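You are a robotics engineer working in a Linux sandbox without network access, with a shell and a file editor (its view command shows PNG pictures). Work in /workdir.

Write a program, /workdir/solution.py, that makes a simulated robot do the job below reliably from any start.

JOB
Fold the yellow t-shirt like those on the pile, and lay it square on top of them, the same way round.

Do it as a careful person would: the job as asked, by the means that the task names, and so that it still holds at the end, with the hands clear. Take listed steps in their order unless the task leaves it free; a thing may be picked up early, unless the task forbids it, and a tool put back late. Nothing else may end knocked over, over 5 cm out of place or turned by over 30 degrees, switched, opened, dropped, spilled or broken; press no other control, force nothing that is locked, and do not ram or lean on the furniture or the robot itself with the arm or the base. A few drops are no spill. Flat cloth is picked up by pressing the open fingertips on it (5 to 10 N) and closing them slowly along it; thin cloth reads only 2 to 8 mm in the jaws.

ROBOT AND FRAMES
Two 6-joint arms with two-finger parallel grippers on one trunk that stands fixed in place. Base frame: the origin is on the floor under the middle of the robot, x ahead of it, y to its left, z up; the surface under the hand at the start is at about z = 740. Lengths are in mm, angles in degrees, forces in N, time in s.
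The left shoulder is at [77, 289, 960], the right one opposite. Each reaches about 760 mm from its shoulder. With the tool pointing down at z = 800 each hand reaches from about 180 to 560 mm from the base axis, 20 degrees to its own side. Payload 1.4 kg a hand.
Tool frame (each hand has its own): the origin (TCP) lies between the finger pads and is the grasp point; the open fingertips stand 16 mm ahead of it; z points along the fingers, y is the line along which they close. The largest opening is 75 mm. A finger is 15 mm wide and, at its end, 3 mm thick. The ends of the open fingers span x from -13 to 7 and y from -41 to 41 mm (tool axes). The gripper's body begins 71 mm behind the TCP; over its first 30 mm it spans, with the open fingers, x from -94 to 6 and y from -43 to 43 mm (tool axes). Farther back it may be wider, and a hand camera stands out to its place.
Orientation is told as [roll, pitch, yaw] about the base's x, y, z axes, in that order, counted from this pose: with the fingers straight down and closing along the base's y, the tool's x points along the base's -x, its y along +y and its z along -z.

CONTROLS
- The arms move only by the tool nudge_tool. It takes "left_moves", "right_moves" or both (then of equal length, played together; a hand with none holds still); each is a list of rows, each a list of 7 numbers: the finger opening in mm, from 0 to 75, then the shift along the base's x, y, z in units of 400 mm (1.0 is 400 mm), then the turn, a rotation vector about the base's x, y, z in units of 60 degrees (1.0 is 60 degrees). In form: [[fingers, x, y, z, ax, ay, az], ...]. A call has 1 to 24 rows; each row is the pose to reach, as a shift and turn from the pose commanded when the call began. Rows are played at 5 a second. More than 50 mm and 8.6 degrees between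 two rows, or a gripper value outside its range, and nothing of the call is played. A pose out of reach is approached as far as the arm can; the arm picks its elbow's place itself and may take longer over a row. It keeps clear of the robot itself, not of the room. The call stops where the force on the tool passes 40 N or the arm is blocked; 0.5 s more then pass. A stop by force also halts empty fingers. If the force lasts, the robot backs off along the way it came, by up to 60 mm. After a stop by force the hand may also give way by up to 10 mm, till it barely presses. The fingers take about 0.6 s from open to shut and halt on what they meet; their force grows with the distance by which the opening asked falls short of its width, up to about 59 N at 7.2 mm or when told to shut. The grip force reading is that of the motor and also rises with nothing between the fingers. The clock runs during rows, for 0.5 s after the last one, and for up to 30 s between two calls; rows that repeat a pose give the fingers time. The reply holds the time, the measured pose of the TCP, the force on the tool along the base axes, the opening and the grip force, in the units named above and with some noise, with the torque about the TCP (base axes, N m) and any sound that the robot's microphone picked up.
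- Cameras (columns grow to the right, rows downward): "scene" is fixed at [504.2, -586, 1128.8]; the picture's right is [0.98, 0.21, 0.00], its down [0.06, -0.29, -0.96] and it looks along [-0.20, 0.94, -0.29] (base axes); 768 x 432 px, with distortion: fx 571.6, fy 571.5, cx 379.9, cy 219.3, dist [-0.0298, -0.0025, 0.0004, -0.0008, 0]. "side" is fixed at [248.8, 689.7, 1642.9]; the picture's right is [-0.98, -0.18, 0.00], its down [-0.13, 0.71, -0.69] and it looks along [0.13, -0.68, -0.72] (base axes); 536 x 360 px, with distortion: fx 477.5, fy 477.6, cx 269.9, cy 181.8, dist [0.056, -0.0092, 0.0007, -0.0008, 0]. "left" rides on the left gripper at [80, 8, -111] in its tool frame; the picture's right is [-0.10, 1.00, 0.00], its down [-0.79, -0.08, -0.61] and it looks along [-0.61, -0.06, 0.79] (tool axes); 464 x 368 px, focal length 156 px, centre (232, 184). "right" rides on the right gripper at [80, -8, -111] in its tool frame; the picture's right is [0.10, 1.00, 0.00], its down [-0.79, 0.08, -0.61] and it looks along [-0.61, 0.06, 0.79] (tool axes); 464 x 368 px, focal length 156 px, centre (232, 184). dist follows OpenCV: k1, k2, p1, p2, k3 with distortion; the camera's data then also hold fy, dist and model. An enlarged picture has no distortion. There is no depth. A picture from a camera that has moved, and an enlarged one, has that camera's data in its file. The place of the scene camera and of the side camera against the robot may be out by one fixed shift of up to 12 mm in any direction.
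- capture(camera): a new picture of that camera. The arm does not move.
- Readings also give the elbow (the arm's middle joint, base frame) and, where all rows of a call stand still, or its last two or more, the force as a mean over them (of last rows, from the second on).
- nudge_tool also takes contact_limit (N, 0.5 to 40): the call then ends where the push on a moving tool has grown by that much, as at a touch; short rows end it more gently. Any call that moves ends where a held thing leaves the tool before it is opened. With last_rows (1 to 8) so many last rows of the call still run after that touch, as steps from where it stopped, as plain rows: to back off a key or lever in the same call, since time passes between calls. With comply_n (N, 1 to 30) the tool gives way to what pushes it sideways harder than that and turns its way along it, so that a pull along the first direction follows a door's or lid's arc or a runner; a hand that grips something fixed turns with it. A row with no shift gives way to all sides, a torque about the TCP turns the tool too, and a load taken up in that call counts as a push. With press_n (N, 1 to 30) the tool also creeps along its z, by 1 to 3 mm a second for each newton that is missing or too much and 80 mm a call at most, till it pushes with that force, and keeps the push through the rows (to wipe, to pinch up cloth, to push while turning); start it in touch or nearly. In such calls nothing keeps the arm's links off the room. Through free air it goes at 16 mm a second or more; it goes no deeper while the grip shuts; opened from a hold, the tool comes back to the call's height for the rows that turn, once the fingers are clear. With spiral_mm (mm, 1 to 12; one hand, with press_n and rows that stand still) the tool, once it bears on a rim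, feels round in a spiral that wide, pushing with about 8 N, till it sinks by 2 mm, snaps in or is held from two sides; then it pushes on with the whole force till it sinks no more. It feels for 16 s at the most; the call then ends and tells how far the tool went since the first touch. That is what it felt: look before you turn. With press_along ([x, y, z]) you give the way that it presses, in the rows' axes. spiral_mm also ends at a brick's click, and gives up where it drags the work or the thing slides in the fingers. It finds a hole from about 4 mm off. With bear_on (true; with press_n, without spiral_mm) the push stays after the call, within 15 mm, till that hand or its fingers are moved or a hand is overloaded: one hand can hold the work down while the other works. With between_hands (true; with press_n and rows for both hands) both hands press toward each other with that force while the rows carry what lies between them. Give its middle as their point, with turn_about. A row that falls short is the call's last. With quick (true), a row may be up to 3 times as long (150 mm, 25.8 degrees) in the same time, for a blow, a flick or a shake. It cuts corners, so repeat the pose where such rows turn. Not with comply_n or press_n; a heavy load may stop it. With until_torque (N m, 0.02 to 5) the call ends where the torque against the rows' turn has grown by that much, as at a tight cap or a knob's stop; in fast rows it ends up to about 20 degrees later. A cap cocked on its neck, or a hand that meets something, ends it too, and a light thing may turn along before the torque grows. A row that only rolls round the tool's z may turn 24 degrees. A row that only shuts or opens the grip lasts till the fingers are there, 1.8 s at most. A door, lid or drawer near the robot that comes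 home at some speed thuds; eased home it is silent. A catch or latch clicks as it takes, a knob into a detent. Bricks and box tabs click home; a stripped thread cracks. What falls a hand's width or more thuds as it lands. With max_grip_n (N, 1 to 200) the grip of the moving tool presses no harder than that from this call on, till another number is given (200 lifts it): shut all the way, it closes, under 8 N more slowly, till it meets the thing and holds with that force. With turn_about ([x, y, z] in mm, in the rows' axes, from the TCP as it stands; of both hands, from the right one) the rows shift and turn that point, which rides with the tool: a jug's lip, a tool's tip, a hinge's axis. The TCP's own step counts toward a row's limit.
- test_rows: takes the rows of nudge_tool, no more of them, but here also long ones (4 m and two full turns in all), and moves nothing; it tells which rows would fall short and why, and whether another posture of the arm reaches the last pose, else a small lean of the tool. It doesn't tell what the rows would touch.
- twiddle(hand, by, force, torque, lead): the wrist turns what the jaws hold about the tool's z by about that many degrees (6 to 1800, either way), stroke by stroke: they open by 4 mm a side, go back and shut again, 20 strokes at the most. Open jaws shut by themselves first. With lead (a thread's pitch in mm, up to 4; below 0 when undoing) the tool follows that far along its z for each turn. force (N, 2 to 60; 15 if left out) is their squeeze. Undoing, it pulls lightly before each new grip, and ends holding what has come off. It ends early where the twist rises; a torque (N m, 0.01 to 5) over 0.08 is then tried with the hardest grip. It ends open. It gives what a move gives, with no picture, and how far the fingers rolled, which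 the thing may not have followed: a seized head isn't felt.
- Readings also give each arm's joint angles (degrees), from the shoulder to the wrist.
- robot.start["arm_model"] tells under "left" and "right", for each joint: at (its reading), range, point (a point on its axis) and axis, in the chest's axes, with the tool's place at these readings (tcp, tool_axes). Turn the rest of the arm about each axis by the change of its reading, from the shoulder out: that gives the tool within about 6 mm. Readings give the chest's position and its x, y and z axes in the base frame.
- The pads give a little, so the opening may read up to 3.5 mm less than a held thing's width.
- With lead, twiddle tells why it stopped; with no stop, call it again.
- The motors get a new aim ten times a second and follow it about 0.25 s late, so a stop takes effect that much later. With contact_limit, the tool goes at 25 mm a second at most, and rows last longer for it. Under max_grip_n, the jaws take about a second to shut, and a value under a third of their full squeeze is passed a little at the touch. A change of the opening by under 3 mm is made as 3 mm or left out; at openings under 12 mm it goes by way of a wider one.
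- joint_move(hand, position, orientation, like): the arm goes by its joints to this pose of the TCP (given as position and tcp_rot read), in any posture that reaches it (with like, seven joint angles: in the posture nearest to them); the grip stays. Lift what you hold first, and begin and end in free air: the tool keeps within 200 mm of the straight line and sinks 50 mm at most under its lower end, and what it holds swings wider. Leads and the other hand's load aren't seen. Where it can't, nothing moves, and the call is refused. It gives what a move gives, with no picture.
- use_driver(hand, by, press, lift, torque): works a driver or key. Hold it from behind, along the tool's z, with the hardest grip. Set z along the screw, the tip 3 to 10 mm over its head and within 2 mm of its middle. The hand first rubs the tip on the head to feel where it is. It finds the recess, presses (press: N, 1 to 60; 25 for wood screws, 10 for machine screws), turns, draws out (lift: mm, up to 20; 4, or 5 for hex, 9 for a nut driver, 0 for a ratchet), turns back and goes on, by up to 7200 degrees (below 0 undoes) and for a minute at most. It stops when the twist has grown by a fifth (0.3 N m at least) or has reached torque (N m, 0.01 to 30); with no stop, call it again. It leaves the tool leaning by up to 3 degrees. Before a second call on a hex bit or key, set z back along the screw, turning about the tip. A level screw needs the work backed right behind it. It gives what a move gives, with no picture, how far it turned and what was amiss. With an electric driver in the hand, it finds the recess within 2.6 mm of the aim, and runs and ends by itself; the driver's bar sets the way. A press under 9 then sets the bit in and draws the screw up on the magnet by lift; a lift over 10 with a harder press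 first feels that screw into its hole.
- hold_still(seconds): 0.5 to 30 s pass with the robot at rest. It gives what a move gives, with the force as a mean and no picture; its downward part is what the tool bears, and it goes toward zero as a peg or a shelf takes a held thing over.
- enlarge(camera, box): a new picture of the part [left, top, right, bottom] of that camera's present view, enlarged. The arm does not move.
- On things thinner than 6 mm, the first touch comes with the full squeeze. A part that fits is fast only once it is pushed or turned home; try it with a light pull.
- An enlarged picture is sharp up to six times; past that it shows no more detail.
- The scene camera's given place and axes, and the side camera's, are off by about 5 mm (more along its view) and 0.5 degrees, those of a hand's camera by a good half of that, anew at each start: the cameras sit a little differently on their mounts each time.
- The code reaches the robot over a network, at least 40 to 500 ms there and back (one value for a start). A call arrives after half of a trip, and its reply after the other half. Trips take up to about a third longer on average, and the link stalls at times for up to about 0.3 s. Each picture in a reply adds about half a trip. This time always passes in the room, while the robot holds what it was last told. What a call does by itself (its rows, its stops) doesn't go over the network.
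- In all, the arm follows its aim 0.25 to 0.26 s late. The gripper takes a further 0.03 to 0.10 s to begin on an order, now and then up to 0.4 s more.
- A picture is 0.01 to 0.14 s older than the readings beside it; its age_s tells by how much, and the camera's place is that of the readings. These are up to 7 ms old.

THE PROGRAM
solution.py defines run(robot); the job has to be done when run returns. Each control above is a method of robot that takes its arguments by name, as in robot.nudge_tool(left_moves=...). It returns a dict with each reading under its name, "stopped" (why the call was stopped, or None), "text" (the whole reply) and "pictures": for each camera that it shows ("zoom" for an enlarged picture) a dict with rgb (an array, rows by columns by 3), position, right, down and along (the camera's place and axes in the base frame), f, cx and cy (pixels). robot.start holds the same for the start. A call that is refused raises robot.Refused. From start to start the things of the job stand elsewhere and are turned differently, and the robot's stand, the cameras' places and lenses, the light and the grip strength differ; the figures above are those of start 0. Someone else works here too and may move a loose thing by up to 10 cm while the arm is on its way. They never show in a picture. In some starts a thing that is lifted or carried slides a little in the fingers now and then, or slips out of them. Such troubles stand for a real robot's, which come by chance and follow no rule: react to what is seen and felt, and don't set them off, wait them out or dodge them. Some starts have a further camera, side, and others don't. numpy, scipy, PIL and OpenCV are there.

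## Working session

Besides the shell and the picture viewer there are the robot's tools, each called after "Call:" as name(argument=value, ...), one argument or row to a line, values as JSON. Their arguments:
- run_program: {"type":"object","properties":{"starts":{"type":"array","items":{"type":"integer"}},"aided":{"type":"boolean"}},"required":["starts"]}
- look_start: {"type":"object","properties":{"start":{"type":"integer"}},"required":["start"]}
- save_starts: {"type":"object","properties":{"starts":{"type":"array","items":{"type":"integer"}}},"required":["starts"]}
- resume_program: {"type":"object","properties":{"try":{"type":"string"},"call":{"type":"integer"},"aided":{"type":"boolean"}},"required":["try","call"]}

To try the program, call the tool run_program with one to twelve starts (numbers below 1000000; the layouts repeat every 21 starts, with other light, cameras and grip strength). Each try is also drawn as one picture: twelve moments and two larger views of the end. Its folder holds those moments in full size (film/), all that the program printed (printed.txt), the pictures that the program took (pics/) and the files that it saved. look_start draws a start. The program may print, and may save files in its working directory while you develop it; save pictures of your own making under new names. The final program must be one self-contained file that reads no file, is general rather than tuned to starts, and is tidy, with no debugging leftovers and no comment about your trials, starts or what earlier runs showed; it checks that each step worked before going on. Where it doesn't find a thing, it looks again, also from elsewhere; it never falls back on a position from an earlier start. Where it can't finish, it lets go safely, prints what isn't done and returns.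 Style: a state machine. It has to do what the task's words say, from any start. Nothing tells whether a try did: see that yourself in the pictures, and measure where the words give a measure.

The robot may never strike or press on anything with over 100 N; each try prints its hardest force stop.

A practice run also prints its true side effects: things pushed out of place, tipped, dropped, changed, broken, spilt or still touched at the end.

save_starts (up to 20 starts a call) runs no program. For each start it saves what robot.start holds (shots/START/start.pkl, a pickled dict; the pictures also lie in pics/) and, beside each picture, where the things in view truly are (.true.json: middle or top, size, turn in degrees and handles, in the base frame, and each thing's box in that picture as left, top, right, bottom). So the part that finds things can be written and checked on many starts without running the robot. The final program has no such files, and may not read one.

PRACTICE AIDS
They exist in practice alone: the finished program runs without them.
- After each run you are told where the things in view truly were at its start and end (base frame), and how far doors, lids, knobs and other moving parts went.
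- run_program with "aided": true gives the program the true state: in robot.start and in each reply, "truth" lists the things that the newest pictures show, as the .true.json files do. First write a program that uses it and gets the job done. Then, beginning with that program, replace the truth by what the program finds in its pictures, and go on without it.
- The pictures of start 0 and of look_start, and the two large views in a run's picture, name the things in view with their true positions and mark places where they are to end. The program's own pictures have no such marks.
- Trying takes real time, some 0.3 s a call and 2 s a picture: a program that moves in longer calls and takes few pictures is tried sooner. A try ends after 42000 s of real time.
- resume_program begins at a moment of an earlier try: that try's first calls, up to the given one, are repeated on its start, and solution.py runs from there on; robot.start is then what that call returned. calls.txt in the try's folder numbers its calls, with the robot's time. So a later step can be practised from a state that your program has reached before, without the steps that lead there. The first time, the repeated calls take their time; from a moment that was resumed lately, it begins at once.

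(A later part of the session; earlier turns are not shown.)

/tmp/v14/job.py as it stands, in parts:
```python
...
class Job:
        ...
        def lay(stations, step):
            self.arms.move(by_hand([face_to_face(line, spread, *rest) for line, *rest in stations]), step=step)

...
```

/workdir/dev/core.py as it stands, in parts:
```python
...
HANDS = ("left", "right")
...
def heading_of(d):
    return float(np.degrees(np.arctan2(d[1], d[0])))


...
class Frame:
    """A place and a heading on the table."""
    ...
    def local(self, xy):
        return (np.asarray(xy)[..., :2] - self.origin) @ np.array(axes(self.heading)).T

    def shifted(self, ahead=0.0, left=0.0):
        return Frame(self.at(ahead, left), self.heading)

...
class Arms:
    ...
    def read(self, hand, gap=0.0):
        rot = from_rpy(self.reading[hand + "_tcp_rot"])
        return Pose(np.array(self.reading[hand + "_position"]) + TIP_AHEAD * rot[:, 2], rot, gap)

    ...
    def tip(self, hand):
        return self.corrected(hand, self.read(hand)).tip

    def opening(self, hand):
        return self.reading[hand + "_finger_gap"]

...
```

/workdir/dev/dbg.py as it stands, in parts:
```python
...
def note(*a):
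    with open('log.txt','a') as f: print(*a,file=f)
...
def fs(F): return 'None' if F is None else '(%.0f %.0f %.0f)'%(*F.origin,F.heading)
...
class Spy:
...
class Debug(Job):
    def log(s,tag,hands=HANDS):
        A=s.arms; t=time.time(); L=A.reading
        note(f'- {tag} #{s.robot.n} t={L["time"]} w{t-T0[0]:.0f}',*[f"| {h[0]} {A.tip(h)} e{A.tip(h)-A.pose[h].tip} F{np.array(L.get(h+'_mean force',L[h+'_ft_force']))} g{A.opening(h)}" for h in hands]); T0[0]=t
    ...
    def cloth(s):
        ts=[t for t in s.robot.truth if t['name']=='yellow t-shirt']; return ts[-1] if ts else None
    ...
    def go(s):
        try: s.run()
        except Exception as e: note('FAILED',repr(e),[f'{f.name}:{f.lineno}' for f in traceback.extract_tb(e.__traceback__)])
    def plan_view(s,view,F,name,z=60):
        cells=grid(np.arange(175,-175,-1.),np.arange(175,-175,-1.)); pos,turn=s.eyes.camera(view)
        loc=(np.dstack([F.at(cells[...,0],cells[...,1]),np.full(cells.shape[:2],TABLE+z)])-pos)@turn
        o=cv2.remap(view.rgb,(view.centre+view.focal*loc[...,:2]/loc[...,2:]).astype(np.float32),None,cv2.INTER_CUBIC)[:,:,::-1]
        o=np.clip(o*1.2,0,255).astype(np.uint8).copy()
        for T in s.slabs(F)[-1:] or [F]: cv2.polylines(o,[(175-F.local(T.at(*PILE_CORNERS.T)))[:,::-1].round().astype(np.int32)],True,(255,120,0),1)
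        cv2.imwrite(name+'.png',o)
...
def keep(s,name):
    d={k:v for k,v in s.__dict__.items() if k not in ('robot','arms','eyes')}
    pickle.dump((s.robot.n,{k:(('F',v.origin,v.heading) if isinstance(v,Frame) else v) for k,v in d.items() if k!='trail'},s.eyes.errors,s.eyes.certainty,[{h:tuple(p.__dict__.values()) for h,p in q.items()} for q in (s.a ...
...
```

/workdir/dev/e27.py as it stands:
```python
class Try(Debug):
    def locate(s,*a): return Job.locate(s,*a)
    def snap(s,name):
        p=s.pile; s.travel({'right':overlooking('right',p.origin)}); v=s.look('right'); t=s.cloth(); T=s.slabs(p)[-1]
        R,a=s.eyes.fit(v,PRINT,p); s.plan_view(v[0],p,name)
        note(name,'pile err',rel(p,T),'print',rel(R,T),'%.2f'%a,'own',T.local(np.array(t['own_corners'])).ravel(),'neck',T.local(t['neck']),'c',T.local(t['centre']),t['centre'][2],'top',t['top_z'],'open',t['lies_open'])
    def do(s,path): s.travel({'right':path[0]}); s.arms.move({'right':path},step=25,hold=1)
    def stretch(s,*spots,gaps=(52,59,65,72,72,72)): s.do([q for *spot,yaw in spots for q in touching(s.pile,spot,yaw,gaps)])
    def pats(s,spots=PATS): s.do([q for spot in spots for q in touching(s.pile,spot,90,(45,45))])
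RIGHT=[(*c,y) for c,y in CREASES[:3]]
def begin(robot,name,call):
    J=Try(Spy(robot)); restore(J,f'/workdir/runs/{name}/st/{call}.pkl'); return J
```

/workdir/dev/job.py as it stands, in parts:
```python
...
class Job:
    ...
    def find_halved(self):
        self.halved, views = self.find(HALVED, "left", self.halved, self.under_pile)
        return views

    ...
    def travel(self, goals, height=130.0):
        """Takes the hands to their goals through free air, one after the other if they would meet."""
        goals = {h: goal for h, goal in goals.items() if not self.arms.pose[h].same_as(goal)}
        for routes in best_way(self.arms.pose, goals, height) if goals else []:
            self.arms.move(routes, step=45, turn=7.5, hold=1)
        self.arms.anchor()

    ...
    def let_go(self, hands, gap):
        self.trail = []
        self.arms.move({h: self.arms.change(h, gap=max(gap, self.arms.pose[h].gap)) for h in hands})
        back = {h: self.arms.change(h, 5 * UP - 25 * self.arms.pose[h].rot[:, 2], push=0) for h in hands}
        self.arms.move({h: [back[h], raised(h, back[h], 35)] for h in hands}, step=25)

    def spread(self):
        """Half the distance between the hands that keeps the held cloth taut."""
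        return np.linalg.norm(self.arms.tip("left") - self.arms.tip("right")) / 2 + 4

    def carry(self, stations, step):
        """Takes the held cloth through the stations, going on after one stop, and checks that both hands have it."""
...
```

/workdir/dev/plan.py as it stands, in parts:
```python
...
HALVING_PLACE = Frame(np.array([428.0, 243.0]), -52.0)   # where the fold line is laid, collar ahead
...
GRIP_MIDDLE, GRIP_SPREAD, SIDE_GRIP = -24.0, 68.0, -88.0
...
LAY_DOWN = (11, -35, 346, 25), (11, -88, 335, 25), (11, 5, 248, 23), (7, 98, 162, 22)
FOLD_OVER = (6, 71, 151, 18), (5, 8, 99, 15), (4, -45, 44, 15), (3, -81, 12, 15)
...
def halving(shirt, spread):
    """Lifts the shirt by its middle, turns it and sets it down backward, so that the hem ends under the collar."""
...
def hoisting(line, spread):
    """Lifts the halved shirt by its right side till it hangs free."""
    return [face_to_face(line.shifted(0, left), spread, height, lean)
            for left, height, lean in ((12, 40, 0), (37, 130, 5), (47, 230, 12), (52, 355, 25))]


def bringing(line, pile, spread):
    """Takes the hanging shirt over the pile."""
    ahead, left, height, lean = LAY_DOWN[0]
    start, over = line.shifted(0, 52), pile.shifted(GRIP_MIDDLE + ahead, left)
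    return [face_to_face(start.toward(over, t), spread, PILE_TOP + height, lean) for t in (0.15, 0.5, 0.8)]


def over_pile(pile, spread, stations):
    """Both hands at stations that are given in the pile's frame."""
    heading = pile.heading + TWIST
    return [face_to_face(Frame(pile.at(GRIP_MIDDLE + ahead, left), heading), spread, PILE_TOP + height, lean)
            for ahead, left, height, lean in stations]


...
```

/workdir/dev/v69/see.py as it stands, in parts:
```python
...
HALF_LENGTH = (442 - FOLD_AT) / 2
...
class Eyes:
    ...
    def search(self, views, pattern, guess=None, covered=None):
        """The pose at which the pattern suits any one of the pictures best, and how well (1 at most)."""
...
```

```bash
cd /workdir && cat > dev/e32.py <<'EOF'
class Half(Debug):
    def shot(s,name,cam='scene'):
        r=s.robot.capture(camera=cam); cv2.imwrite(name+'_s.png',np.asarray(r['pictures'][cam]['rgb'],np.uint8)[:,:,::-1])
        A=s.arms; a,b=A.tip('left'),A.tip('right'); F=Frame((a+b)[:2]/2,heading_of(a-b)-90); t=s.cloth()
        if t: c=np.array(t['own_corners']+[t['neck']]); note(name,fs(F),'z',a[2].round()-740,b[2].round()-740,'span %.0f'%np.linalg.norm(a-b),*np.column_stack([F.local(c),c[:,2]-740]),'g',*[A.opening(h) for h in HANDS])
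    def halve(s):
        s.shot('h0'); lift,swing,lay=halving(s.shirt,s.spread())
        s.carry(lift,25); s.shot('h1'); s.carry(swing,22); s.shot('h2'); s.carry(lay[:2],18); s.shot('h3'); s.carry(lay[2:],18); s.shot('h4')
        s.let_go(HANDS,26); s.halved=HALVING_PLACE.shifted(HALF_LENGTH-8); v=s.find_halved(); s.plan_view(v[0],s.halved,'halved',12)
def run(robot): Half(Spy(robot)).go()
EOF
dev/mk.sh dev/core.py dev/see.py dev/plan.py dev/job.py dev/dbg.py dev/e32.py
```

```text
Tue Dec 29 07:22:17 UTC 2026
```

Call:
run_program(
  starts=[94500,84006,94512,94518],
  aided=true,
)

```text
start 94500: the program ran to its end; ended at 45 s after 23 calls; force stops 0; side effects: none; picture: runs/078_start94500/film.png
truly, at the start (base frame, mm): yellow t-shirt middle [469.0, 71.0, 742.0], its own corners (two of the hem, then the upper outer ends) [[229.0, 225.0, 742.0], [247.0, -107.0, 742.0], [597.0, -175.0, 743.0], [570.0, 329.0, 743.0]], the middle of its top edge [672.0, 82.0, 742.0], 100% lying open; folded yellow t-shirt middle [460.0, -405.0, 771.0], turned -65.0 degrees; folded yellow t-shirt middle [457.0, -405.0, 750.0], turned -67.0 degrees
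truly, at the end (base frame, mm): yellow t-shirt middle [491.0, 178.0, 747.0], its own corners (two of the hem, then the upper outer ends) [[672.0, 197.0, 742.0], [431.0, 10.0, 751.0], [350.0, 63.0, 741.0], [633.0, 288.0, 741.0]], the middle of its top edge [563.0, 84.0, 743.0], 53% lying open; folded yellow t-shirt middle [460.0, -405.0, 771.0], turned -65.0 degrees; folded yellow t-shirt middle [457.0, -405.0, 750.0], turned -67.0 degrees

start 84006: the program ran to its end; ended at 47 s after 23 calls; force stops 0; side effects: none; picture: runs/078_start84006/film.png
truly, at the start (base frame, mm): yellow t-shirt middle [480.0, 128.0, 742.0], its own corners (two of the hem, then the upper outer ends) [[249.0, 295.0, 742.0], [248.0, -38.0, 742.0], [594.0, -125.0, 743.0], [595.0, 380.0, 743.0]], the middle of its top edge [683.0, 127.0, 742.0], 100% lying open; folded yellow t-shirt middle [318.0, -354.0, 771.0], turned -73.0 degrees; folded yellow t-shirt middle [316.0, -347.0, 750.0], turned -75.0 degrees
truly, at the end (base frame, mm): yellow t-shirt middle [485.0, 175.0, 746.0], its own corners (two of the hem, then the upper outer ends) [[666.0, 190.0, 746.0], [435.0, -8.0, 744.0], [340.0, 73.0, 741.0], [692.0, 302.0, 744.0]], the middle of its top edge [547.0, 84.0, 746.0], 56% lying open; folded yellow t-shirt middle [318.0, -354.0, 771.0], turned -73.0 degrees; folded yellow t-shirt middle [316.0, -347.0, 750.0], turned -75.0 degrees

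start 94512: the program ran to its end; ended at 48 s after 23 calls; force stops 0; side effects: none; picture: runs/078_start94512/film.png
truly, at the start (base frame, mm): yellow t-shirt middle [485.0, 157.0, 742.0], its own corners (two of the hem, then the upper outer ends) [[276.0, 351.0, 742.0], [235.0, 20.0, 742.0], [568.0, -107.0, 743.0], [630.0, 393.0, 743.0]], the middle of its top edge [686.0, 132.0, 742.0], 100% lying open; folded yellow t-shirt middle [452.0, -314.0, 771.0], turned -116.0 degrees; folded yellow t-shirt middle [451.0, -305.0, 750.0], turned -118.0 degrees
truly, at the end (base frame, mm): yellow t-shirt middle [487.0, 176.0, 747.0], its own corners (two of the hem, then the upper outer ends) [[670.0, 194.0, 743.0], [426.0, 16.0, 750.0], [344.0, 81.0, 741.0], [633.0, 280.0, 741.0]], the middle of its top edge [555.0, 79.0, 743.0], 55% lying open; folded yellow t-shirt middle [452.0, -314.0, 771.0], turned -116.0 degrees; folded yellow t-shirt middle [451.0, -305.0, 750.0], turned -118.0 degrees

start 94518: the program ran to its end; ended at 50 s after 23 calls; force stops 0; side effects: none; picture: runs/078_start94518/film.png
truly, at the start (base frame, mm): yellow t-shirt middle [484.0, -5.0, 742.0], its own corners (two of the hem, then the upper outer ends) [[257.0, 168.0, 742.0], [248.0, -165.0, 742.0], [592.0, -261.0, 743.0], [606.0, 244.0, 743.0]], the middle of its top edge [687.0, -11.0, 742.0], 100% lying open; folded yellow t-shirt middle [407.0, -454.0, 771.0], turned -83.0 degrees; folded yellow t-shirt middle [407.0, -446.0, 750.0], turned -85.0 degrees
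truly, at the end (base frame, mm): yellow t-shirt middle [484.0, 176.0, 747.0], its own corners (two of the hem, then the upper outer ends) [[662.0, 207.0, 742.0], [414.0, 16.0, 745.0], [353.0, 58.0, 741.0], [622.0, 293.0, 741.0]], the middle of its top edge [557.0, 91.0, 743.0], 54% lying open; folded yellow t-shirt middle [407.0, -454.0, 771.0], turned -83.0 degrees; folded yellow t-shirt middle [407.0, -446.0, 750.0], turned -85.0 degrees
```

```bash
cd /workdir; for d in runs/078_*; do echo $d; grep -E "^h[0-9]|see halved" $d/log.txt; done; python3 - <<'EOF'
import cv2,numpy as np,glob
rows=[np.hstack([cv2.resize(cv2.imread(f'{d}/h{k}_s.png'),(512,288)) for k in (1,2,3,4)]) for d in sorted(glob.glob('/workdir/runs/078_*'))]
cv2.imwrite('/workdir/dev/t.png',np.clip(np.vstack(rows)*1.3,0,255).astype(np.uint8))
EOF
```

```text
runs/078_start84006
h0 (468 129 -0) z 1.0 2.0 span 288 [-204.  165.    2.] [-203. -168.    2.] [ 107. -254.    2.] [103. 249.   4.] [195.  -1.   2.] g 2.8 3.0
h1 (467 128 0) z 245.0 245.0 span 293 [-23. 165.  40.] [ -14. -157.   38.] [ -23. -190.  115.] [-18. 189. 102.] [ 1. -7. 44.] g 2.8 3.0
h2 (592 32 -52) z 238.0 247.0 span 289 [ -4. 176.  55.] [  -2. -148.   40.] [ -25. -183.  120.] [-40. 187. 124.] [15.  3. 55.] g 3.0 2.8
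h3 (501 149 -53) z 110.0 110.0 span 292 [107. 161.   2.] [  88. -144.    2.] [  10. -180.    1.] [ 29. 209.   1.] [123.  -1.   2.] g 2.8 2.8
h4 (429 240 -52) z 13.0 15.0 span 294 [187. 156.   7.] [ 199. -149.    5.] [  76. -174.    1.] [116. 244.   5.] [195.  -3.   6.] g 2.8 2.8
see halved shirt #23 (487 166 -53) 0.75 0.95 moved (-5 -1 -1) corners [  88.  158.  108. -146.  -14. -173.   14.  246.] neck [101.  -1.] top 762.0
runs/078_start94500
h0 (457 69 4) z 2.0 3.0 span 287 [-203.  165.    2.] [-199. -168.    2.] [ 105. -253.    2.] [104. 250.   5.] [195.  -1.   2.] g 4.3 3.5
h1 (460 70 3) z 245.0 243.0 span 292 [-18. 163.  39.] [ -31. -149.   38.] [ -27. -184.  112.] [-22. 185. 100.] [13. -4. 42.] g 4.3 3.4
h2 (591 32 -52) z 239.0 241.0 span 289 [  7. 180.  53.] [ -24. -139.   37.] [ -25. -177.  111.] [-30. 182. 118.] [18. 10. 48.] g 4.2 3.4
h3 (502 149 -52) z 109.0 109.0 span 294 [104. 160.   3.] [  88. -135.    1.] [  17. -184.    1.] [ 17. 189.   1.] [123.   8.   3.] g 4.0 3.4
h4 (430 241 -52) z 15.0 13.0 span 296 [185. 163.   3.] [ 181. -142.   12.] [  90. -173.    1.] [ 89. 189.   1.] [205.   6.   4.] g 3.8 3.4
see halved shirt #23 (494 168 -51) 0.80 1.00 moved (-2 5 1) corners [  88.  158.   84. -147.   -8. -177.   -7.  184.] neck [109.   2.] top 767.0
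runs/078_start94512
h0 (473 158 -6) z 0.0 4.0 span 288 [-202.  165.    2.] [-200. -167.    2.] [ 104. -253.    2.] [107. 248.   5.] [197.  -3.   2.] g 3.0 4.2
h1 (474 159 -7) z 243.0 240.0 span 291 [-20. 164.  38.] [ -33. -144.   38.] [ -29. -193.  108.] [-27. 189. 102.] [ 2. -2. 39.] g 3.0 4.2
h2 (591 30 -52) z 233.0 240.0 span 293 [-10. 178.  52.] [ -23. -137.   37.] [ -32. -187.  111.] [-32. 178. 118.] [ 9.  9. 48.] g 3.0 4.2
h3 (500 149 -52) z 109.0 110.0 span 295 [ 99. 159.   2.] [  80. -136.    7.] [   8. -170.    1.] [ 14. 182.   1.] [123.   2.   2.] g 3.0 4.2
h4 (430 241 -52) z 13.0 14.0 span 296 [184. 160.   4.] [ 175. -141.   10.] [  74. -166.    1.] [ 94. 184.   1.] [204.   0.   5.] g 3.0 4.2
see halved shirt #23 (487 167 -53) 0.76 0.98 moved (-6 -0 -1) corners [  90.  162.   84. -140.  -18. -166.   -1.  184.] neck [112.   1.] top 764.0
runs/078_start94518
h0 (477 -3 -1) z 0.0 2.0 span 288 [-204.  166.    2.] [-205. -167.    2.] [ 101. -256.    2.] [105. 249.   2.] [192.  -4.   2.] g 3.8 3.5
h1 (476 -4 0) z 243.0 243.0 span 292 [-25. 160.  40.] [ -25. -160.   39.] [ -35. -191.  113.] [-22. 178. 105.] [ 0. -0. 48.] g 3.7 3.5
h2 (592 30 -52) z 243.0 246.0 span 288 [  5. 171.  57.] [ -11. -149.   44.] [ -19. -176.  114.] [-21. 174. 128.] [14. 11. 59.] g 3.8 3.5
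h3 (501 149 -52) z 110.0 110.0 span 289 [103. 161.   2.] [  93. -147.   10.] [  25. -178.    1.] [ 12. 183.   1.] [127.   8.   2.] g 3.8 3.5
h4 (429 240 -51) z 13.0 14.0 span 291 [171. 162.   2.] [ 166. -151.    5.] [  95. -173.    1.] [ 79. 184.   1.] [196.   7.   4.] g 3.7 3.5
see halved shirt #23 (489 165 -50) 0.79 0.96 moved (-3 0 2) corners [  79.  159.   66. -153.   -6. -173.  -13.  184.] neck [100.   4.] top 768.0
```

View /workdir/dev/t.png

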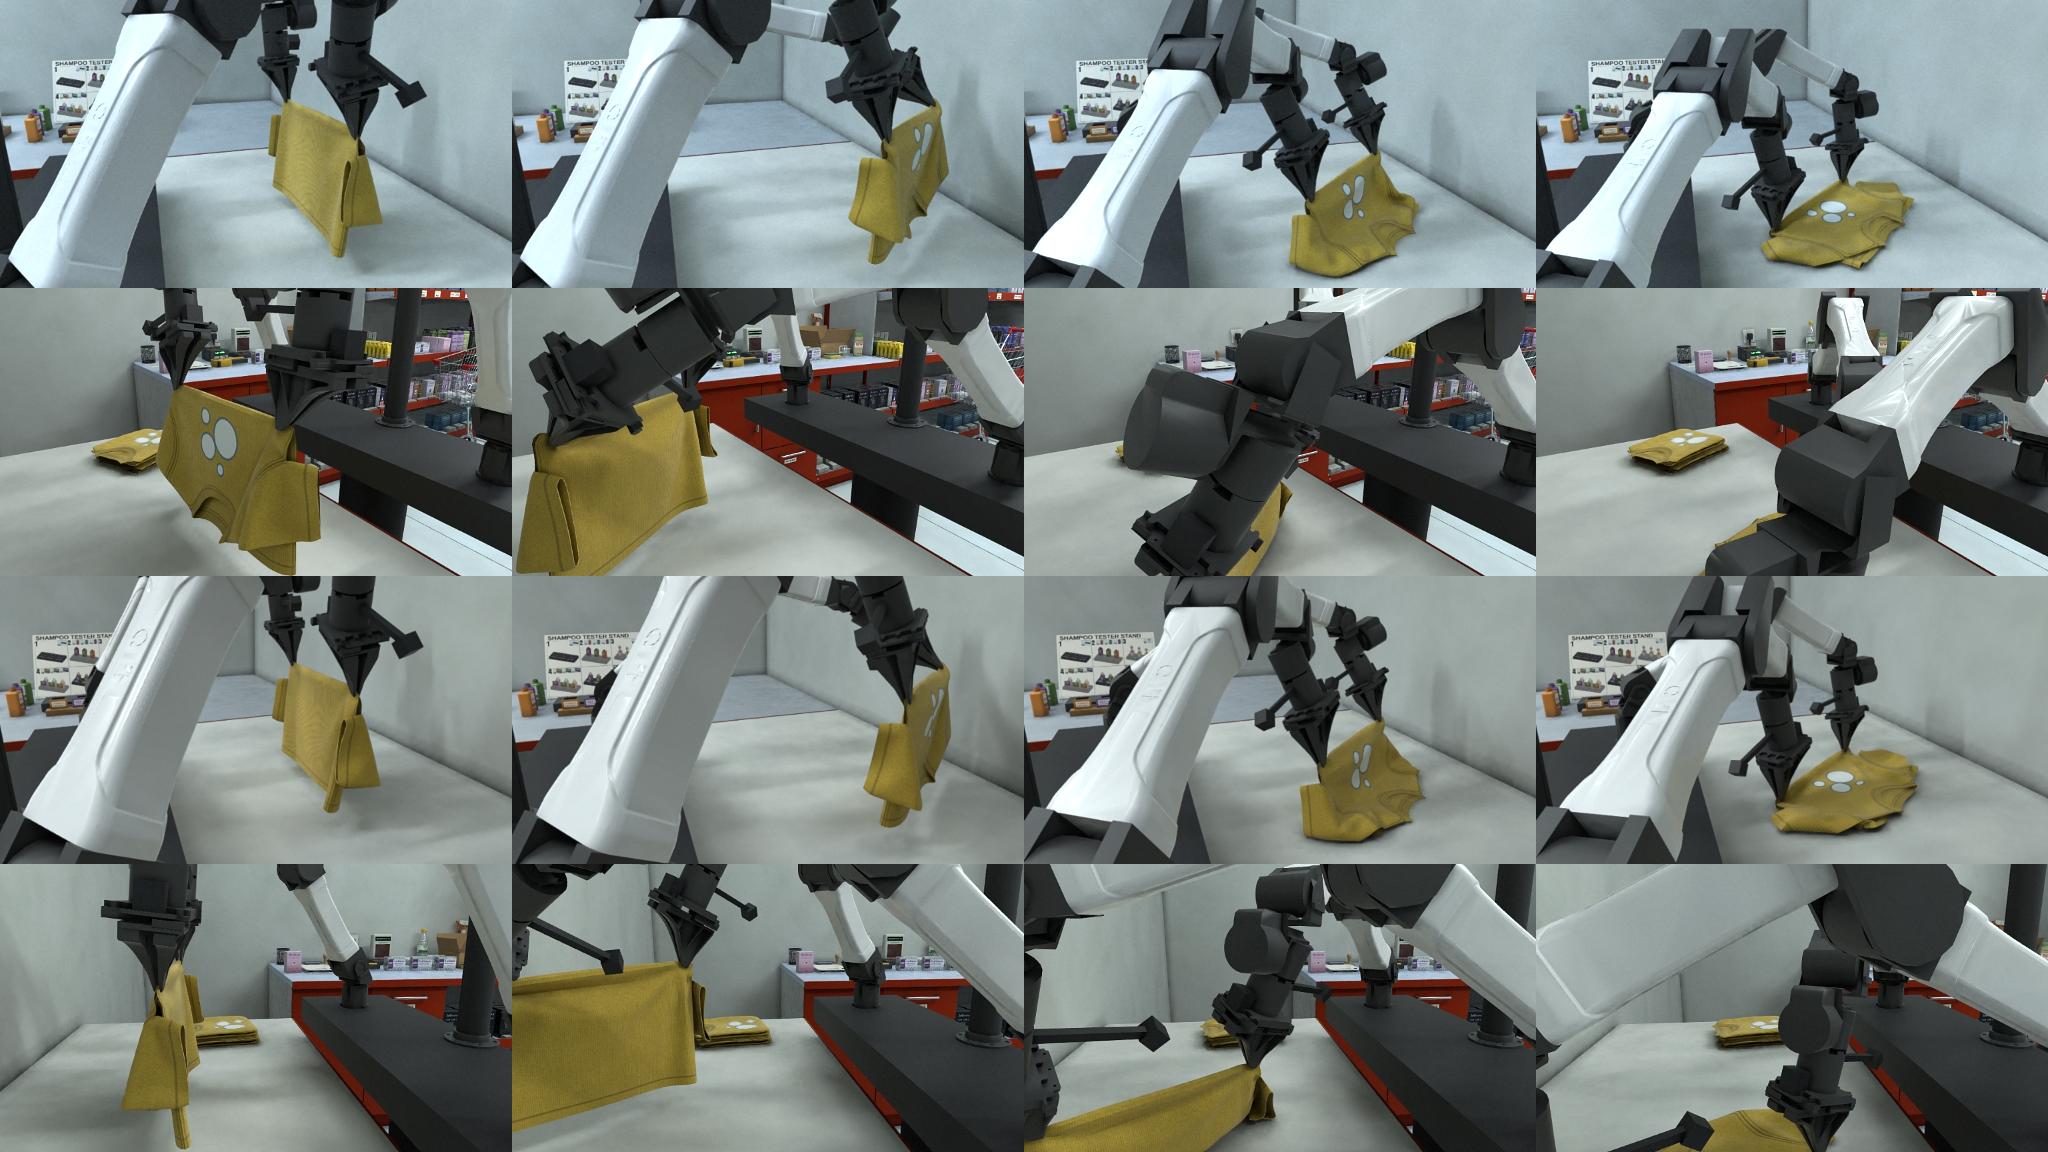

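```bash
cd /workdir && python3 - <<'EOF'
import glob,re,numpy as np
np.set_printoptions(suppress=True,linewidth=200,precision=0)
rows=[]
for f in sorted(glob.glob('runs/0[3-6]*/log.txt')):
    T=open(f).read(); n=int(f.split('start')[1].split('/')[0])
    if '== grip_halved' not in T or '== fold_onto' not in T: continue
    L=T[T.index('== grip_halved'):].split('\n')
    g=lambda l:re.findall(r' g([\d.]+)',l)
    ev=[(l.split()[1][:3],*g(l)) for l in L if l.startswith(('- pinched','- opening'))][:4]
    fin=[l for l in L if ' own ' in l]
    own=re.search(r'own \[([^\]]*)\]',fin[0]).group(1) if fin else ''
    top=re.search(r'top ([\d.]+)',fin[-1]).group(1) if fin else ''
    rows.append((n%21,f.split('/')[1],ev,own,top))
for r in sorted(rows,key=lambda r:r[:2]): print(*r)
EOF
```

```text
0 033_start4200 [('pin', '7.3', '3.7'), ('ope', '4.3', '3.4')]  68. -38.  71. -26.  31.  43.   2. -50. 827.0
1 035_start6301 [('pin', '8.8', '5.1'), ('ope', '5.1', '4.8')]  77. -21.  82. -35.  15.  40. -13. -65. 811.0
2 035_start6302 [('pin', '7.3', '7.7'), ('ope', '7.0', '4.9')]  71. -24.  92. -31.  19.  38. -30. -65. 812.0
3 035_start6303 [('pin', '5.3', '6.3'), ('ope', '4.6', '5.9')]  64. -23.  90. -33.   9.  30. -21. -50. 814.0
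4 035_start6304 [('pin', '7.2', '5.8'), ('ope', '4.3', '5.0')]  91.  11.  96. -32.  25.  48.  19. -48. 815.0
5 035_start6305 [('pin', '5.9', '7.1'), ('ope', '5.3', '6.2')]  66. -16.  75. -42.  15.  39. -27. -49. 812.0
6 035_start6306 [('pin', '3.8', '8.1'), ('ope', '3.2', '7.5')]  96.  -2.  90. -40.  27.  42. -10. -41. 815.0
7 035_start6307 [('pin', '3.8', '5.9'), ('ope', '3.5', '5.2')]  68. -23.  86. -37.  21.  34. -23. -59. 816.0
8 035_start6308 [('pin', '6.7', '6.7'), ('ope', '4.1', '4.6')]  74. -11.  90. -20.  25.  45.  -0. -59. 814.0
8 061_start52508 [('ope', '0.6000000000000001'), ('pin', '6.5', '5.2'), ('ope', '4.4', '4.7')]   88.  145.   80. -146.  -10. -192.    6.  166. 822.0
9 033_start4209 [('pin', '5.3', '5.7'), ('ope', '4.6', '5.3')]  78.  -4.  89. -43.  25.  39.   5. -37. 823.0
9 035_start6309 [('pin', '6.7', '4.8'), ('ope', '4.1', '4.4')]  82. -21.  96. -39.   6.  36.  22. -45. 817.0
10 033_start4210 [('pin', '4.5', '6.0'), ('ope', '3.9', '4.8')]  88.  -3.  95. -39.  18.  34.   9. -48. 827.0
11 033_start4211 [('pin', '4.6', '6.8'), ('ope', '3.7', '6.4')]  77. -14. 100. -34.  27.  48.  -2. -54. 818.0
12 033_start4212 [('pin', '3.6', '5.9'), ('ope', '3.3', '5.0')]  77. -21.  71. -45.  23.  45.  22. -29. 823.0
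12 035_start6312 [('pin', '4.7', '8.1'), ('ope', '4.2', '7.5')]  68.  -2.  80. -21.   6.  56.  -8. -44. 814.0
13 033_start4213 [('pin', '7.1', '4.9'), ('ope', '6.4', '4.6')]  72.  -5.  92. -44.  24.  38.   6. -53. 839.0
13 035_start6313 [('pin', '6.6', '7.0'), ('ope', '4.6', '6.4')]  63. -18.  93. -23.  19.  26. -19. -47. 812.0
14 033_start4214 [('pin', '5.4', '7.0'), ('ope', '4.8', '6.4')]  67. -22.  91. -66.  23.  36. -30. -46. 819.0
15 033_start4215 [('pin', '4.8', '5.1'), ('ope', '4.1', '4.8')]  88. -12.  96. -43.  26.  30.   9. -46. 823.0
16 033_start4216 [('pin', '3.5', '4.6'), ('ope', '3.0', '4.2')]  81. -11.  97. -60.  10.  40.  16. -42. 826.0
17 033_start4217 [('pin', '3.5', '5.1'), ('ope', '3.5', '4.8')]  75. -15. 106. -65.  33.  37.   6. -39. 821.0
18 033_start4218 [('pin', '4.2', '6.0'), ('ope', '3.4', '4.5')]  90. -13.  86. -40.  37.  55.  25. -44. 828.0
19 035_start6319 [('pin', '7.2', '6.1'), ('ope', '4.0', '4.9')]  79. -13. 103. -58.  26.  31. -11. -40. 817.0
20 033_start4220 [('pin', '6.5', '7.9'), ('ope', '5.8', '4.7')]  62. -25.  83. -43.  39.  26.  -2. -51. 822.0
```

```bash
cd /workdir && cat > dev/e33.py <<'EOF'
class Lay(Try):
    def shot(s,name):
        for cam in ('left','scene'):
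            r=s.robot.capture(camera=cam); cv2.imwrite(f'{name}_{cam[0]}.png',np.asarray(r['pictures'][cam]['rgb'],np.uint8)[:,:,::-1])
        t=s.cloth(); T=s.pile; A=s.arms
        if t: c=np.array(t['own_corners']+[t['neck']]); note(name,'own',*np.column_stack([T.local(c),c[:,2]-740]),'tips',*[np.r_[T.local(A.tip(h)),A.tip(h)[2]-740] for h in HANDS],'g',*[A.opening(h) for h in HANDS])
    def locate(s,*a): return Debug.locate(s,*a)
    def fold_onto_pile(s):
        line, spread = s.halved.shifted(GRIP_MIDDLE, SIDE_GRIP), s.spread(); note('spread',spread); s.shot('a0'); keep(s,'pinched')
        s.carry(hoisting(line, spread), 28); s.carry(bringing(line, s.pile, spread), 25)
        for k,(stations, step) in enumerate(((LAY_DOWN[:2], 22),(LAY_DOWN[2:3], 22),(LAY_DOWN[3:], 22), (FOLD_OVER, 20))):
            s.carry(over_pile(s.pile, spread, stations), step); s.shot('b%d'%k)
        s.laid = True
        s.let_go(HANDS, 24); s.travel({'left':s.PARKED['left']}); s.snap('laid')
def run(robot): Lay(Spy(robot)).go()
EOF
dev/mk.sh dev/core.py dev/see.py dev/plan.py dev/job.py dev/dbg.py dev/e27.py dev/e33.py
```

```text
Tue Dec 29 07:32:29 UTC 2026
```

Call:
run_program(
  starts=[73500,84006,94518,94509,94500,94514],
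  aided=true,
)

```text
start 73500: the program ran to its end; ended at 151 s after 73 calls; force stops 0; side effects: tee pile was pushed out of place; picture: runs/079_start73500/film.png
truly, at the start (base frame, mm): yellow t-shirt middle [469.0, 71.0, 742.0], its own corners (two of the hem, then the upper outer ends) [[229.0, 225.0, 742.0], [247.0, -107.0, 742.0], [597.0, -175.0, 743.0], [571.0, 329.0, 743.0]], the middle of its top edge [672.0, 82.0, 742.0], 100% lying open; folded yellow t-shirt middle [460.0, -406.0, 771.0], turned -65.0 degrees; folded yellow t-shirt middle [457.0, -405.0, 750.0], turned -67.0 degrees
truly, at the end (base frame, mm): yellow t-shirt middle [425.0, -186.0, 800.0], its own corners (two of the hem, then the upper outer ends) [[438.0, -265.0, 783.0], [445.0, -294.0, 783.0], [479.0, -187.0, 804.0], [402.0, -174.0, 783.0]], the middle of its top edge [482.0, -283.0, 792.0], 24% lying open; folded yellow t-shirt middle [434.0, -197.0, 771.0], turned -151.0 degrees; folded yellow t-shirt middle [432.0, -194.0, 750.0], turned -153.0 degrees

start 84006: the program ran to its end; ended at 156 s after 65 calls; force stops 0; side effects: tee pile was pushed out of place; picture: runs/079_start84006/film.png
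truly, at the start (base frame, mm): yellow t-shirt middle [480.0, 128.0, 742.0], its own corners (two of the hem, then the upper outer ends) [[249.0, 295.0, 742.0], [248.0, -38.0, 742.0], [594.0, -125.0, 743.0], [595.0, 380.0, 743.0]], the middle of its top edge [683.0, 127.0, 742.0], 100% lying open; folded yellow t-shirt middle [318.0, -354.0, 771.0], turned -73.0 degrees; folded yellow t-shirt middle [316.0, -347.0, 750.0], turned -75.0 degrees
truly, at the end (base frame, mm): yellow t-shirt middle [426.0, -194.0, 795.0], its own corners (two of the hem, then the upper outer ends) [[473.0, -279.0, 783.0], [418.0, -297.0, 783.0], [458.0, -208.0, 791.0], [402.0, -222.0, 783.0]], the middle of its top edge [472.0, -288.0, 792.0], 27% lying open; folded yellow t-shirt middle [431.0, -198.0, 771.0], turned -151.0 degrees; folded yellow t-shirt middle [429.0, -194.0, 750.0], turned -153.0 degrees

start 94518: the program ran to its end; ended at 152 s after 66 calls; force stops 0; side effects: tee pile was pushed out of place; picture: runs/079_start94518/film.png
truly, at the start (base frame, mm): yellow t-shirt middle [484.0, -5.0, 742.0], its own corners (two of the hem, then the upper outer ends) [[257.0, 168.0, 742.0], [248.0, -165.0, 742.0], [592.0, -261.0, 743.0], [606.0, 244.0, 743.0]], the middle of its top edge [687.0, -11.0, 742.0], 100% lying open; folded yellow t-shirt middle [407.0, -454.0, 771.0], turned -83.0 degrees; folded yellow t-shirt middle [407.0, -446.0, 750.0], turned -85.0 degrees
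truly, at the end (base frame, mm): yellow t-shirt middle [429.0, -197.0, 796.0], its own corners (two of the hem, then the upper outer ends) [[465.0, -286.0, 783.0], [438.0, -298.0, 783.0], [466.0, -213.0, 791.0], [384.0, -221.0, 783.0]], the middle of its top edge [477.0, -295.0, 791.0], 26% lying open; folded yellow t-shirt middle [433.0, -201.0, 771.0], turned -156.0 degrees; folded yellow t-shirt middle [434.0, -198.0, 750.0], turned -158.0 degrees

start 94509: the program ran to its end; ended at 122 s after 65 calls; force stops 0; side effects: tee pile was pushed out of place; picture: runs/079_start94509/film.png
truly, at the start (base frame, mm): yellow t-shirt middle [472.0, 26.0, 742.0], its own corners (two of the hem, then the upper outer ends) [[209.0, 136.0, 742.0], [284.0, -188.0, 742.0], [641.0, -194.0, 743.0], [527.0, 298.0, 743.0]], the middle of its top edge [670.0, 72.0, 742.0], 100% lying open; folded yellow t-shirt middle [426.0, -308.0, 771.0], turned -86.0 degrees; folded yellow t-shirt middle [427.0, -303.0, 750.0], turned -89.0 degrees
truly, at the end (base frame, mm): yellow t-shirt middle [419.0, -192.0, 797.0], its own corners (two of the hem, then the upper outer ends) [[472.0, -269.0, 783.0], [428.0, -305.0, 783.0], [467.0, -193.0, 797.0], [391.0, -211.0, 783.0]], the middle of its top edge [467.0, -288.0, 783.0], 25% lying open; folded yellow t-shirt middle [430.0, -197.0, 771.0], turned -151.0 degrees; folded yellow t-shirt middle [428.0, -194.0, 750.0], turned -153.0 degrees

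start 94500: the program ran to its end; ended at 157 s after 73 calls; force stops 0; side effects: tee pile was pushed out of place; picture: runs/079_start94500/film.png
truly, at the start (base frame, mm): yellow t-shirt middle [469.0, 71.0, 742.0], its own corners (two of the hem, then the upper outer ends) [[229.0, 225.0, 742.0], [247.0, -107.0, 742.0], [597.0, -175.0, 743.0], [570.0, 329.0, 743.0]], the middle of its top edge [672.0, 82.0, 742.0], 100% lying open; folded yellow t-shirt middle [460.0, -405.0, 771.0], turned -65.0 degrees; folded yellow t-shirt middle [457.0, -405.0, 750.0], turned -67.0 degrees
truly, at the end (base frame, mm): yellow t-shirt middle [431.0, -188.0, 796.0], its own corners (two of the hem, then the upper outer ends) [[461.0, -274.0, 783.0], [436.0, -295.0, 790.0], [471.0, -177.0, 793.0], [406.0, -227.0, 782.0]], the middle of its top edge [468.0, -285.0, 790.0], 26% lying open; folded yellow t-shirt middle [433.0, -194.0, 771.0], turned -153.0 degrees; folded yellow t-shirt middle [432.0, -191.0, 750.0], turned -154.0 degrees

start 94514: the program ran to its end; ended at 150 s after 65 calls; force stops 0; side effects: tee pile was pushed out of place; picture: runs/079_start94514/film.png
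truly, at the start (base frame, mm): yellow t-shirt middle [496.0, -11.0, 742.0], its own corners (two of the hem, then the upper outer ends) [[268.0, 160.0, 742.0], [261.0, -173.0, 742.0], [606.0, -266.0, 743.0], [614.0, 239.0, 743.0]], the middle of its top edge [699.0, -15.0, 742.0], 100% lying open; folded yellow t-shirt middle [449.0, -402.0, 771.0], turned -81.0 degrees; folded yellow t-shirt middle [449.0, -394.0, 750.0], turned -84.0 degrees
truly, at the end (base frame, mm): yellow t-shirt middle [424.0, -187.0, 796.0], its own corners (two of the hem, then the upper outer ends) [[441.0, -280.0, 783.0], [418.0, -313.0, 783.0], [458.0, -205.0, 797.0], [384.0, -222.0, 782.0]], the middle of its top edge [484.0, -277.0, 794.0], 26% lying open; folded yellow t-shirt middle [432.0, -201.0, 771.0], turned -153.0 degrees; folded yellow t-shirt middle [430.0, -198.0, 750.0], turned -154.0 degrees
```

```bash
cd /workdir; for d in runs/079_*; do echo $d; grep -E "^(b[0-9]|laid|spread|KEEP|TROUBLE|FAILED)" $d/log.txt | cut -c1-200; grep "see halved" $d/log.txt | tail -1; done; python3 - <<'EOF'
import cv2,numpy as np,glob
rows=[np.hstack([cv2.resize(cv2.imread(f'{d}/b{k}_s.png'),(512,288)) for k in (0,2)]+[cv2.resize(cv2.imread(f'{d}/b{k}_l.png'),(363,288)) for k in (0,2)]+[cv2.resize(cv2.imread(f'{d}/laid.png'),(288,288))]) for d in sorted(glob.glob('/workdir/runs/079_*'))]
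cv2.imwrite('/workdir/dev/t.png',np.clip(np.vstack(rows)*1.3,0,255).astype(np.uint8))
EOF
```

```text
runs/079_start73500
spread 66.78506823323002
KEEP pinched 54
b0 own [ 74. -79. 122.] [100. -99. 344.] [  22. -110.  243.] [  8. -38.  68.] [102. -80. 310.] tips [-80. -97. 366.] [ 52. -86. 376.] g 3.2 5.4
b1 own [ 66. -26.  43.] [103.  -5. 253.] [ 19. -19. 159.] [-35. -17.  43.] [103.  11. 219.] tips [-83.   7. 282.] [ 53.   5. 283.] g 3.2 5.4
b2 own [ 62. -25.  43.] [101.  92. 171.] [15. 68. 81.] [-35. -17.  43.] [103. 102. 141.] tips [-89.  98. 200.] [ 48.  99. 199.] g 3.2 5.4
b3 own [ 61. -30.  43.] [ 90. -40.  43.] [12. 41. 65.] [-35. -17.  43.] [96. -4. 55.] tips [-89. -82.  55.] [ 42. -74.  54.] g 3.2 5.0
laid pile err (-0 -0 -1) print (3 9 3) 0.83 own [ 61. -29.  90. -37.  13.  44. -36. -17.] neck [98.  0.] c [-14.  -3.] 800.0 top 831.0 open 0.24
see halved shirt #48 (489 157 -51) 0.79 0.80 moved (3 -4 -1) corners [  77.  180.   80. -147.  -14. -162.   18.  185.] neck [107.   5.] top 772.0
runs/079_start84006
spread 66.83612498299905
KEEP pinched 46
b0 own [ 92. -90. 131.] [  78. -103.  338.] [  26. -125.  247.] [ 14. -58.  69.] [102. -78. 316.] tips [-78. -97. 372.] [ 52. -85. 376.] g 4.2 6.4
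b1 own [ 84. -10.  43.] [ 84. -11. 251.] [ 25. -38. 164.] [  6. -38.  43.] [101.  12. 223.] tips [-80.   4. 290.] [ 52.   9. 285.] g 4.0 6.4
b2 own [90. -4. 44.] [ 84.  87. 169.] [25. 60. 81.] [  6. -38.  43.] [101. 114. 143.] tips [-88.  99. 200.] [ 47. 102. 199.] g 4.0 6.4
b3 own [91. -3. 43.] [ 80. -61.  43.] [22. 16. 51.] [  6. -39.  42.] [ 96. -10.  51.] tips [-89. -81.  55.] [ 45. -68.  60.] g 4.0 6.2
laid pile err (1 1 -0) print (2 10 2) 0.74 own [ 91.  -3.  80. -59.  22.  19.   7. -37.] neck [99. -8.] c [-6. -2.] 795.0 top 826.0 open 0.27
see halved shirt #40 (485 166 -51) 0.80 0.95 moved (-3 -2 -1) corners [  71.  171.   52. -144.  -20. -190.   -1.  171.] neck [103.   2.] top 773.0
runs/079_start94500
spread 67.02146265442933
KEEP pinched 54
b0 own [ 85. -76. 123.] [ 96. -80. 346.] [   8. -105.  245.] [ 27. -50.  62.] [ 98. -72. 316.] tips [-79. -95. 372.] [ 53. -87. 376.] g 6.1 6.6
b1 own [ 80. -13.  43.] [100.  16. 255.] [  4. -18. 165.] [ 17. -38.  43.] [100.  21. 225.] tips [-82.   8. 288.] [ 53.   9. 285.] g 6.1 6.6
b2 own [ 81. -11.  43.] [ 97. 115. 174.] [ 6. 81. 81.] [ 18. -39.  43.] [ 99. 127. 146.] tips [-88.  96. 200.] [ 48. 100. 199.] g 6.1 6.6
b3 own [ 83. -12.  43.] [ 91. -48.  52.] [ 3. 41. 52.] [ 17. -39.  42.] [ 94. -12.  51.] tips [-90. -78.  57.] [ 44. -72.  58.] g 5.1 6.6
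laid pile err (0 0 -0) print (5 11 -2) 0.74 own [ 84. -11.  91. -43.   2.  42.  17. -39.] neck [ 97. -10.] c [-6.  1.] 796.0 top 823.0 open 0.26
see halved shirt #48 (488 160 -51) 0.79 0.98 moved (5 -9 0) corners [  88.  179.   71. -134.  -18. -162.  -17.  178.] neck [98.  7.] top 765.0
runs/079_start94509
spread 68.74171722068795
KEEP pinched 46
b0 own [  81. -104.  140.] [  97. -114.  350.] [  16. -119.  243.] [ 12. -75.  72.] [ 97. -78. 323.] tips [-81. -95. 373.] [ 53. -85. 380.] g 4.1 3.8
b1 own [73.  1. 44.] [102. -16. 258.] [ 13. -29. 156.] [-10. -39.  45.] [ 99.  21. 227.] tips [-80.   5. 291.] [ 55.  10. 286.] g 4.1 3.8
b2 own [79.  5. 43.] [101.  82. 176.] [ 9. 63. 79.] [-11. -39.  46.] [100. 117. 148.] tips [-89.  99. 202.] [ 52. 102. 200.] g 4.0 3.8
b3 own [79.  4. 43.] [ 90. -52.  43.] [11. 35. 57.] [-10. -39.  42.] [ 93. -12.  47.] tips [-92. -82.  55.] [ 45. -75.  55.] g 3.8 3.8
laid pile err (4 -2 -1) print (8 -6 -2) 0.76 own [ 83.   2.  93. -54.  14.  34.  -7. -41.] neck [ 98. -12.] c [-10.  -7.] 797.0 top 831.0 open 0.25
see halved shirt #40 (495 157 -52) 0.78 0.90 moved (6 2 0) corners [  76.  172.   85. -149.  -22. -169.  -16.  189.] neck [100.  -2.] top 767.0
runs/079_start94514
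spread 66.2164691378947
KEEP pinched 46
b0 own [ 86. -99. 119.] [  97. -108.  351.] [  27. -102.  261.] [  5. -44.  49.] [ 92. -80. 296.] tips [-79. -96. 370.] [ 52. -85. 378.] g 4.8 5.1
b1 own [ 67. -47.  43.] [103.  -8. 261.] [ 23.  -8. 173.] [ -2. -51.  47.] [ 92.  19. 201.] tips [-81.   5. 286.] [ 53.  12. 283.] g 4.8 5.1
b2 own [ 73. -28.  44.] [104.  89. 181.] [22. 81. 94.] [ -1. -50.  47.] [ 95. 107. 124.] tips [-87.  98. 202.] [ 50. 102. 199.] g 4.8 5.1
b3 own [ 74. -28.  43.] [ 92. -64.  43.] [15. 19. 59.] [ -3. -52.  42.] [89.  8. 54.] tips [-87. -77.  57.] [ 44. -69.  59.] g 4.8 4.8
laid pile err (0 -0 0) print (-8 19 0) 0.76 own [ 74. -28.  93. -63.  15.  21.  -3. -52.] neck [91. 12.] c [-16.  -1.] 796.0 top 822.0 open 0.26
see halved shirt #40 (488 152 -50) 0.77 0.92 moved (13 -11 1) corners [  66.  176.   91. -142.  -16. -171.   24.  186.] neck [90. 19.] top 770.0
runs/079_start94518
spread 67.39560902554805
KEEP pinched 47
b0 own [  92. -103.  135.] [  97. -104.  333.] [  29. -117.  245.] [ 12. -67.  60.] [103. -87. 308.] tips [-80. -96. 371.] [ 51. -88. 378.] g 3.8 5.0
b1 own [ 90. -22.  50.] [104.  -3. 248.] [ 29. -24. 165.] [ -8. -53.  53.] [107.  14. 220.] tips [-84.   5. 287.] [ 54.   9. 284.] g 3.8 5.0
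b2 own [89. -8. 47.] [102.  90. 164.] [23. 68. 84.] [ -6. -54.  52.] [106. 109. 138.] tips [-89.  96. 201.] [ 50. 101. 200.] g 3.7 5.0
b3 own [ 89. -10.  43.] [ 88. -38.  43.] [23. 21. 53.] [ -3. -57.  42.] [100.  -6.  53.] tips [-88. -78.  58.] [ 44. -67.  60.] g 3.7 5.0
laid pile err (2 4 0) print (8 11 -1) 0.85 own [ 91.  -5.  91. -35.  24.  25.  -2. -53.] neck [104.   2.] c [-5. -2.] 796.0 top 828.0 open 0.26
see halved shirt #41 (488 163 -50) 0.81 0.99 moved (-0 -0 1) corners [  94.  153.   80. -157.  -11. -181.   -1.  177.] neck [106.   5.] top 768.0
```

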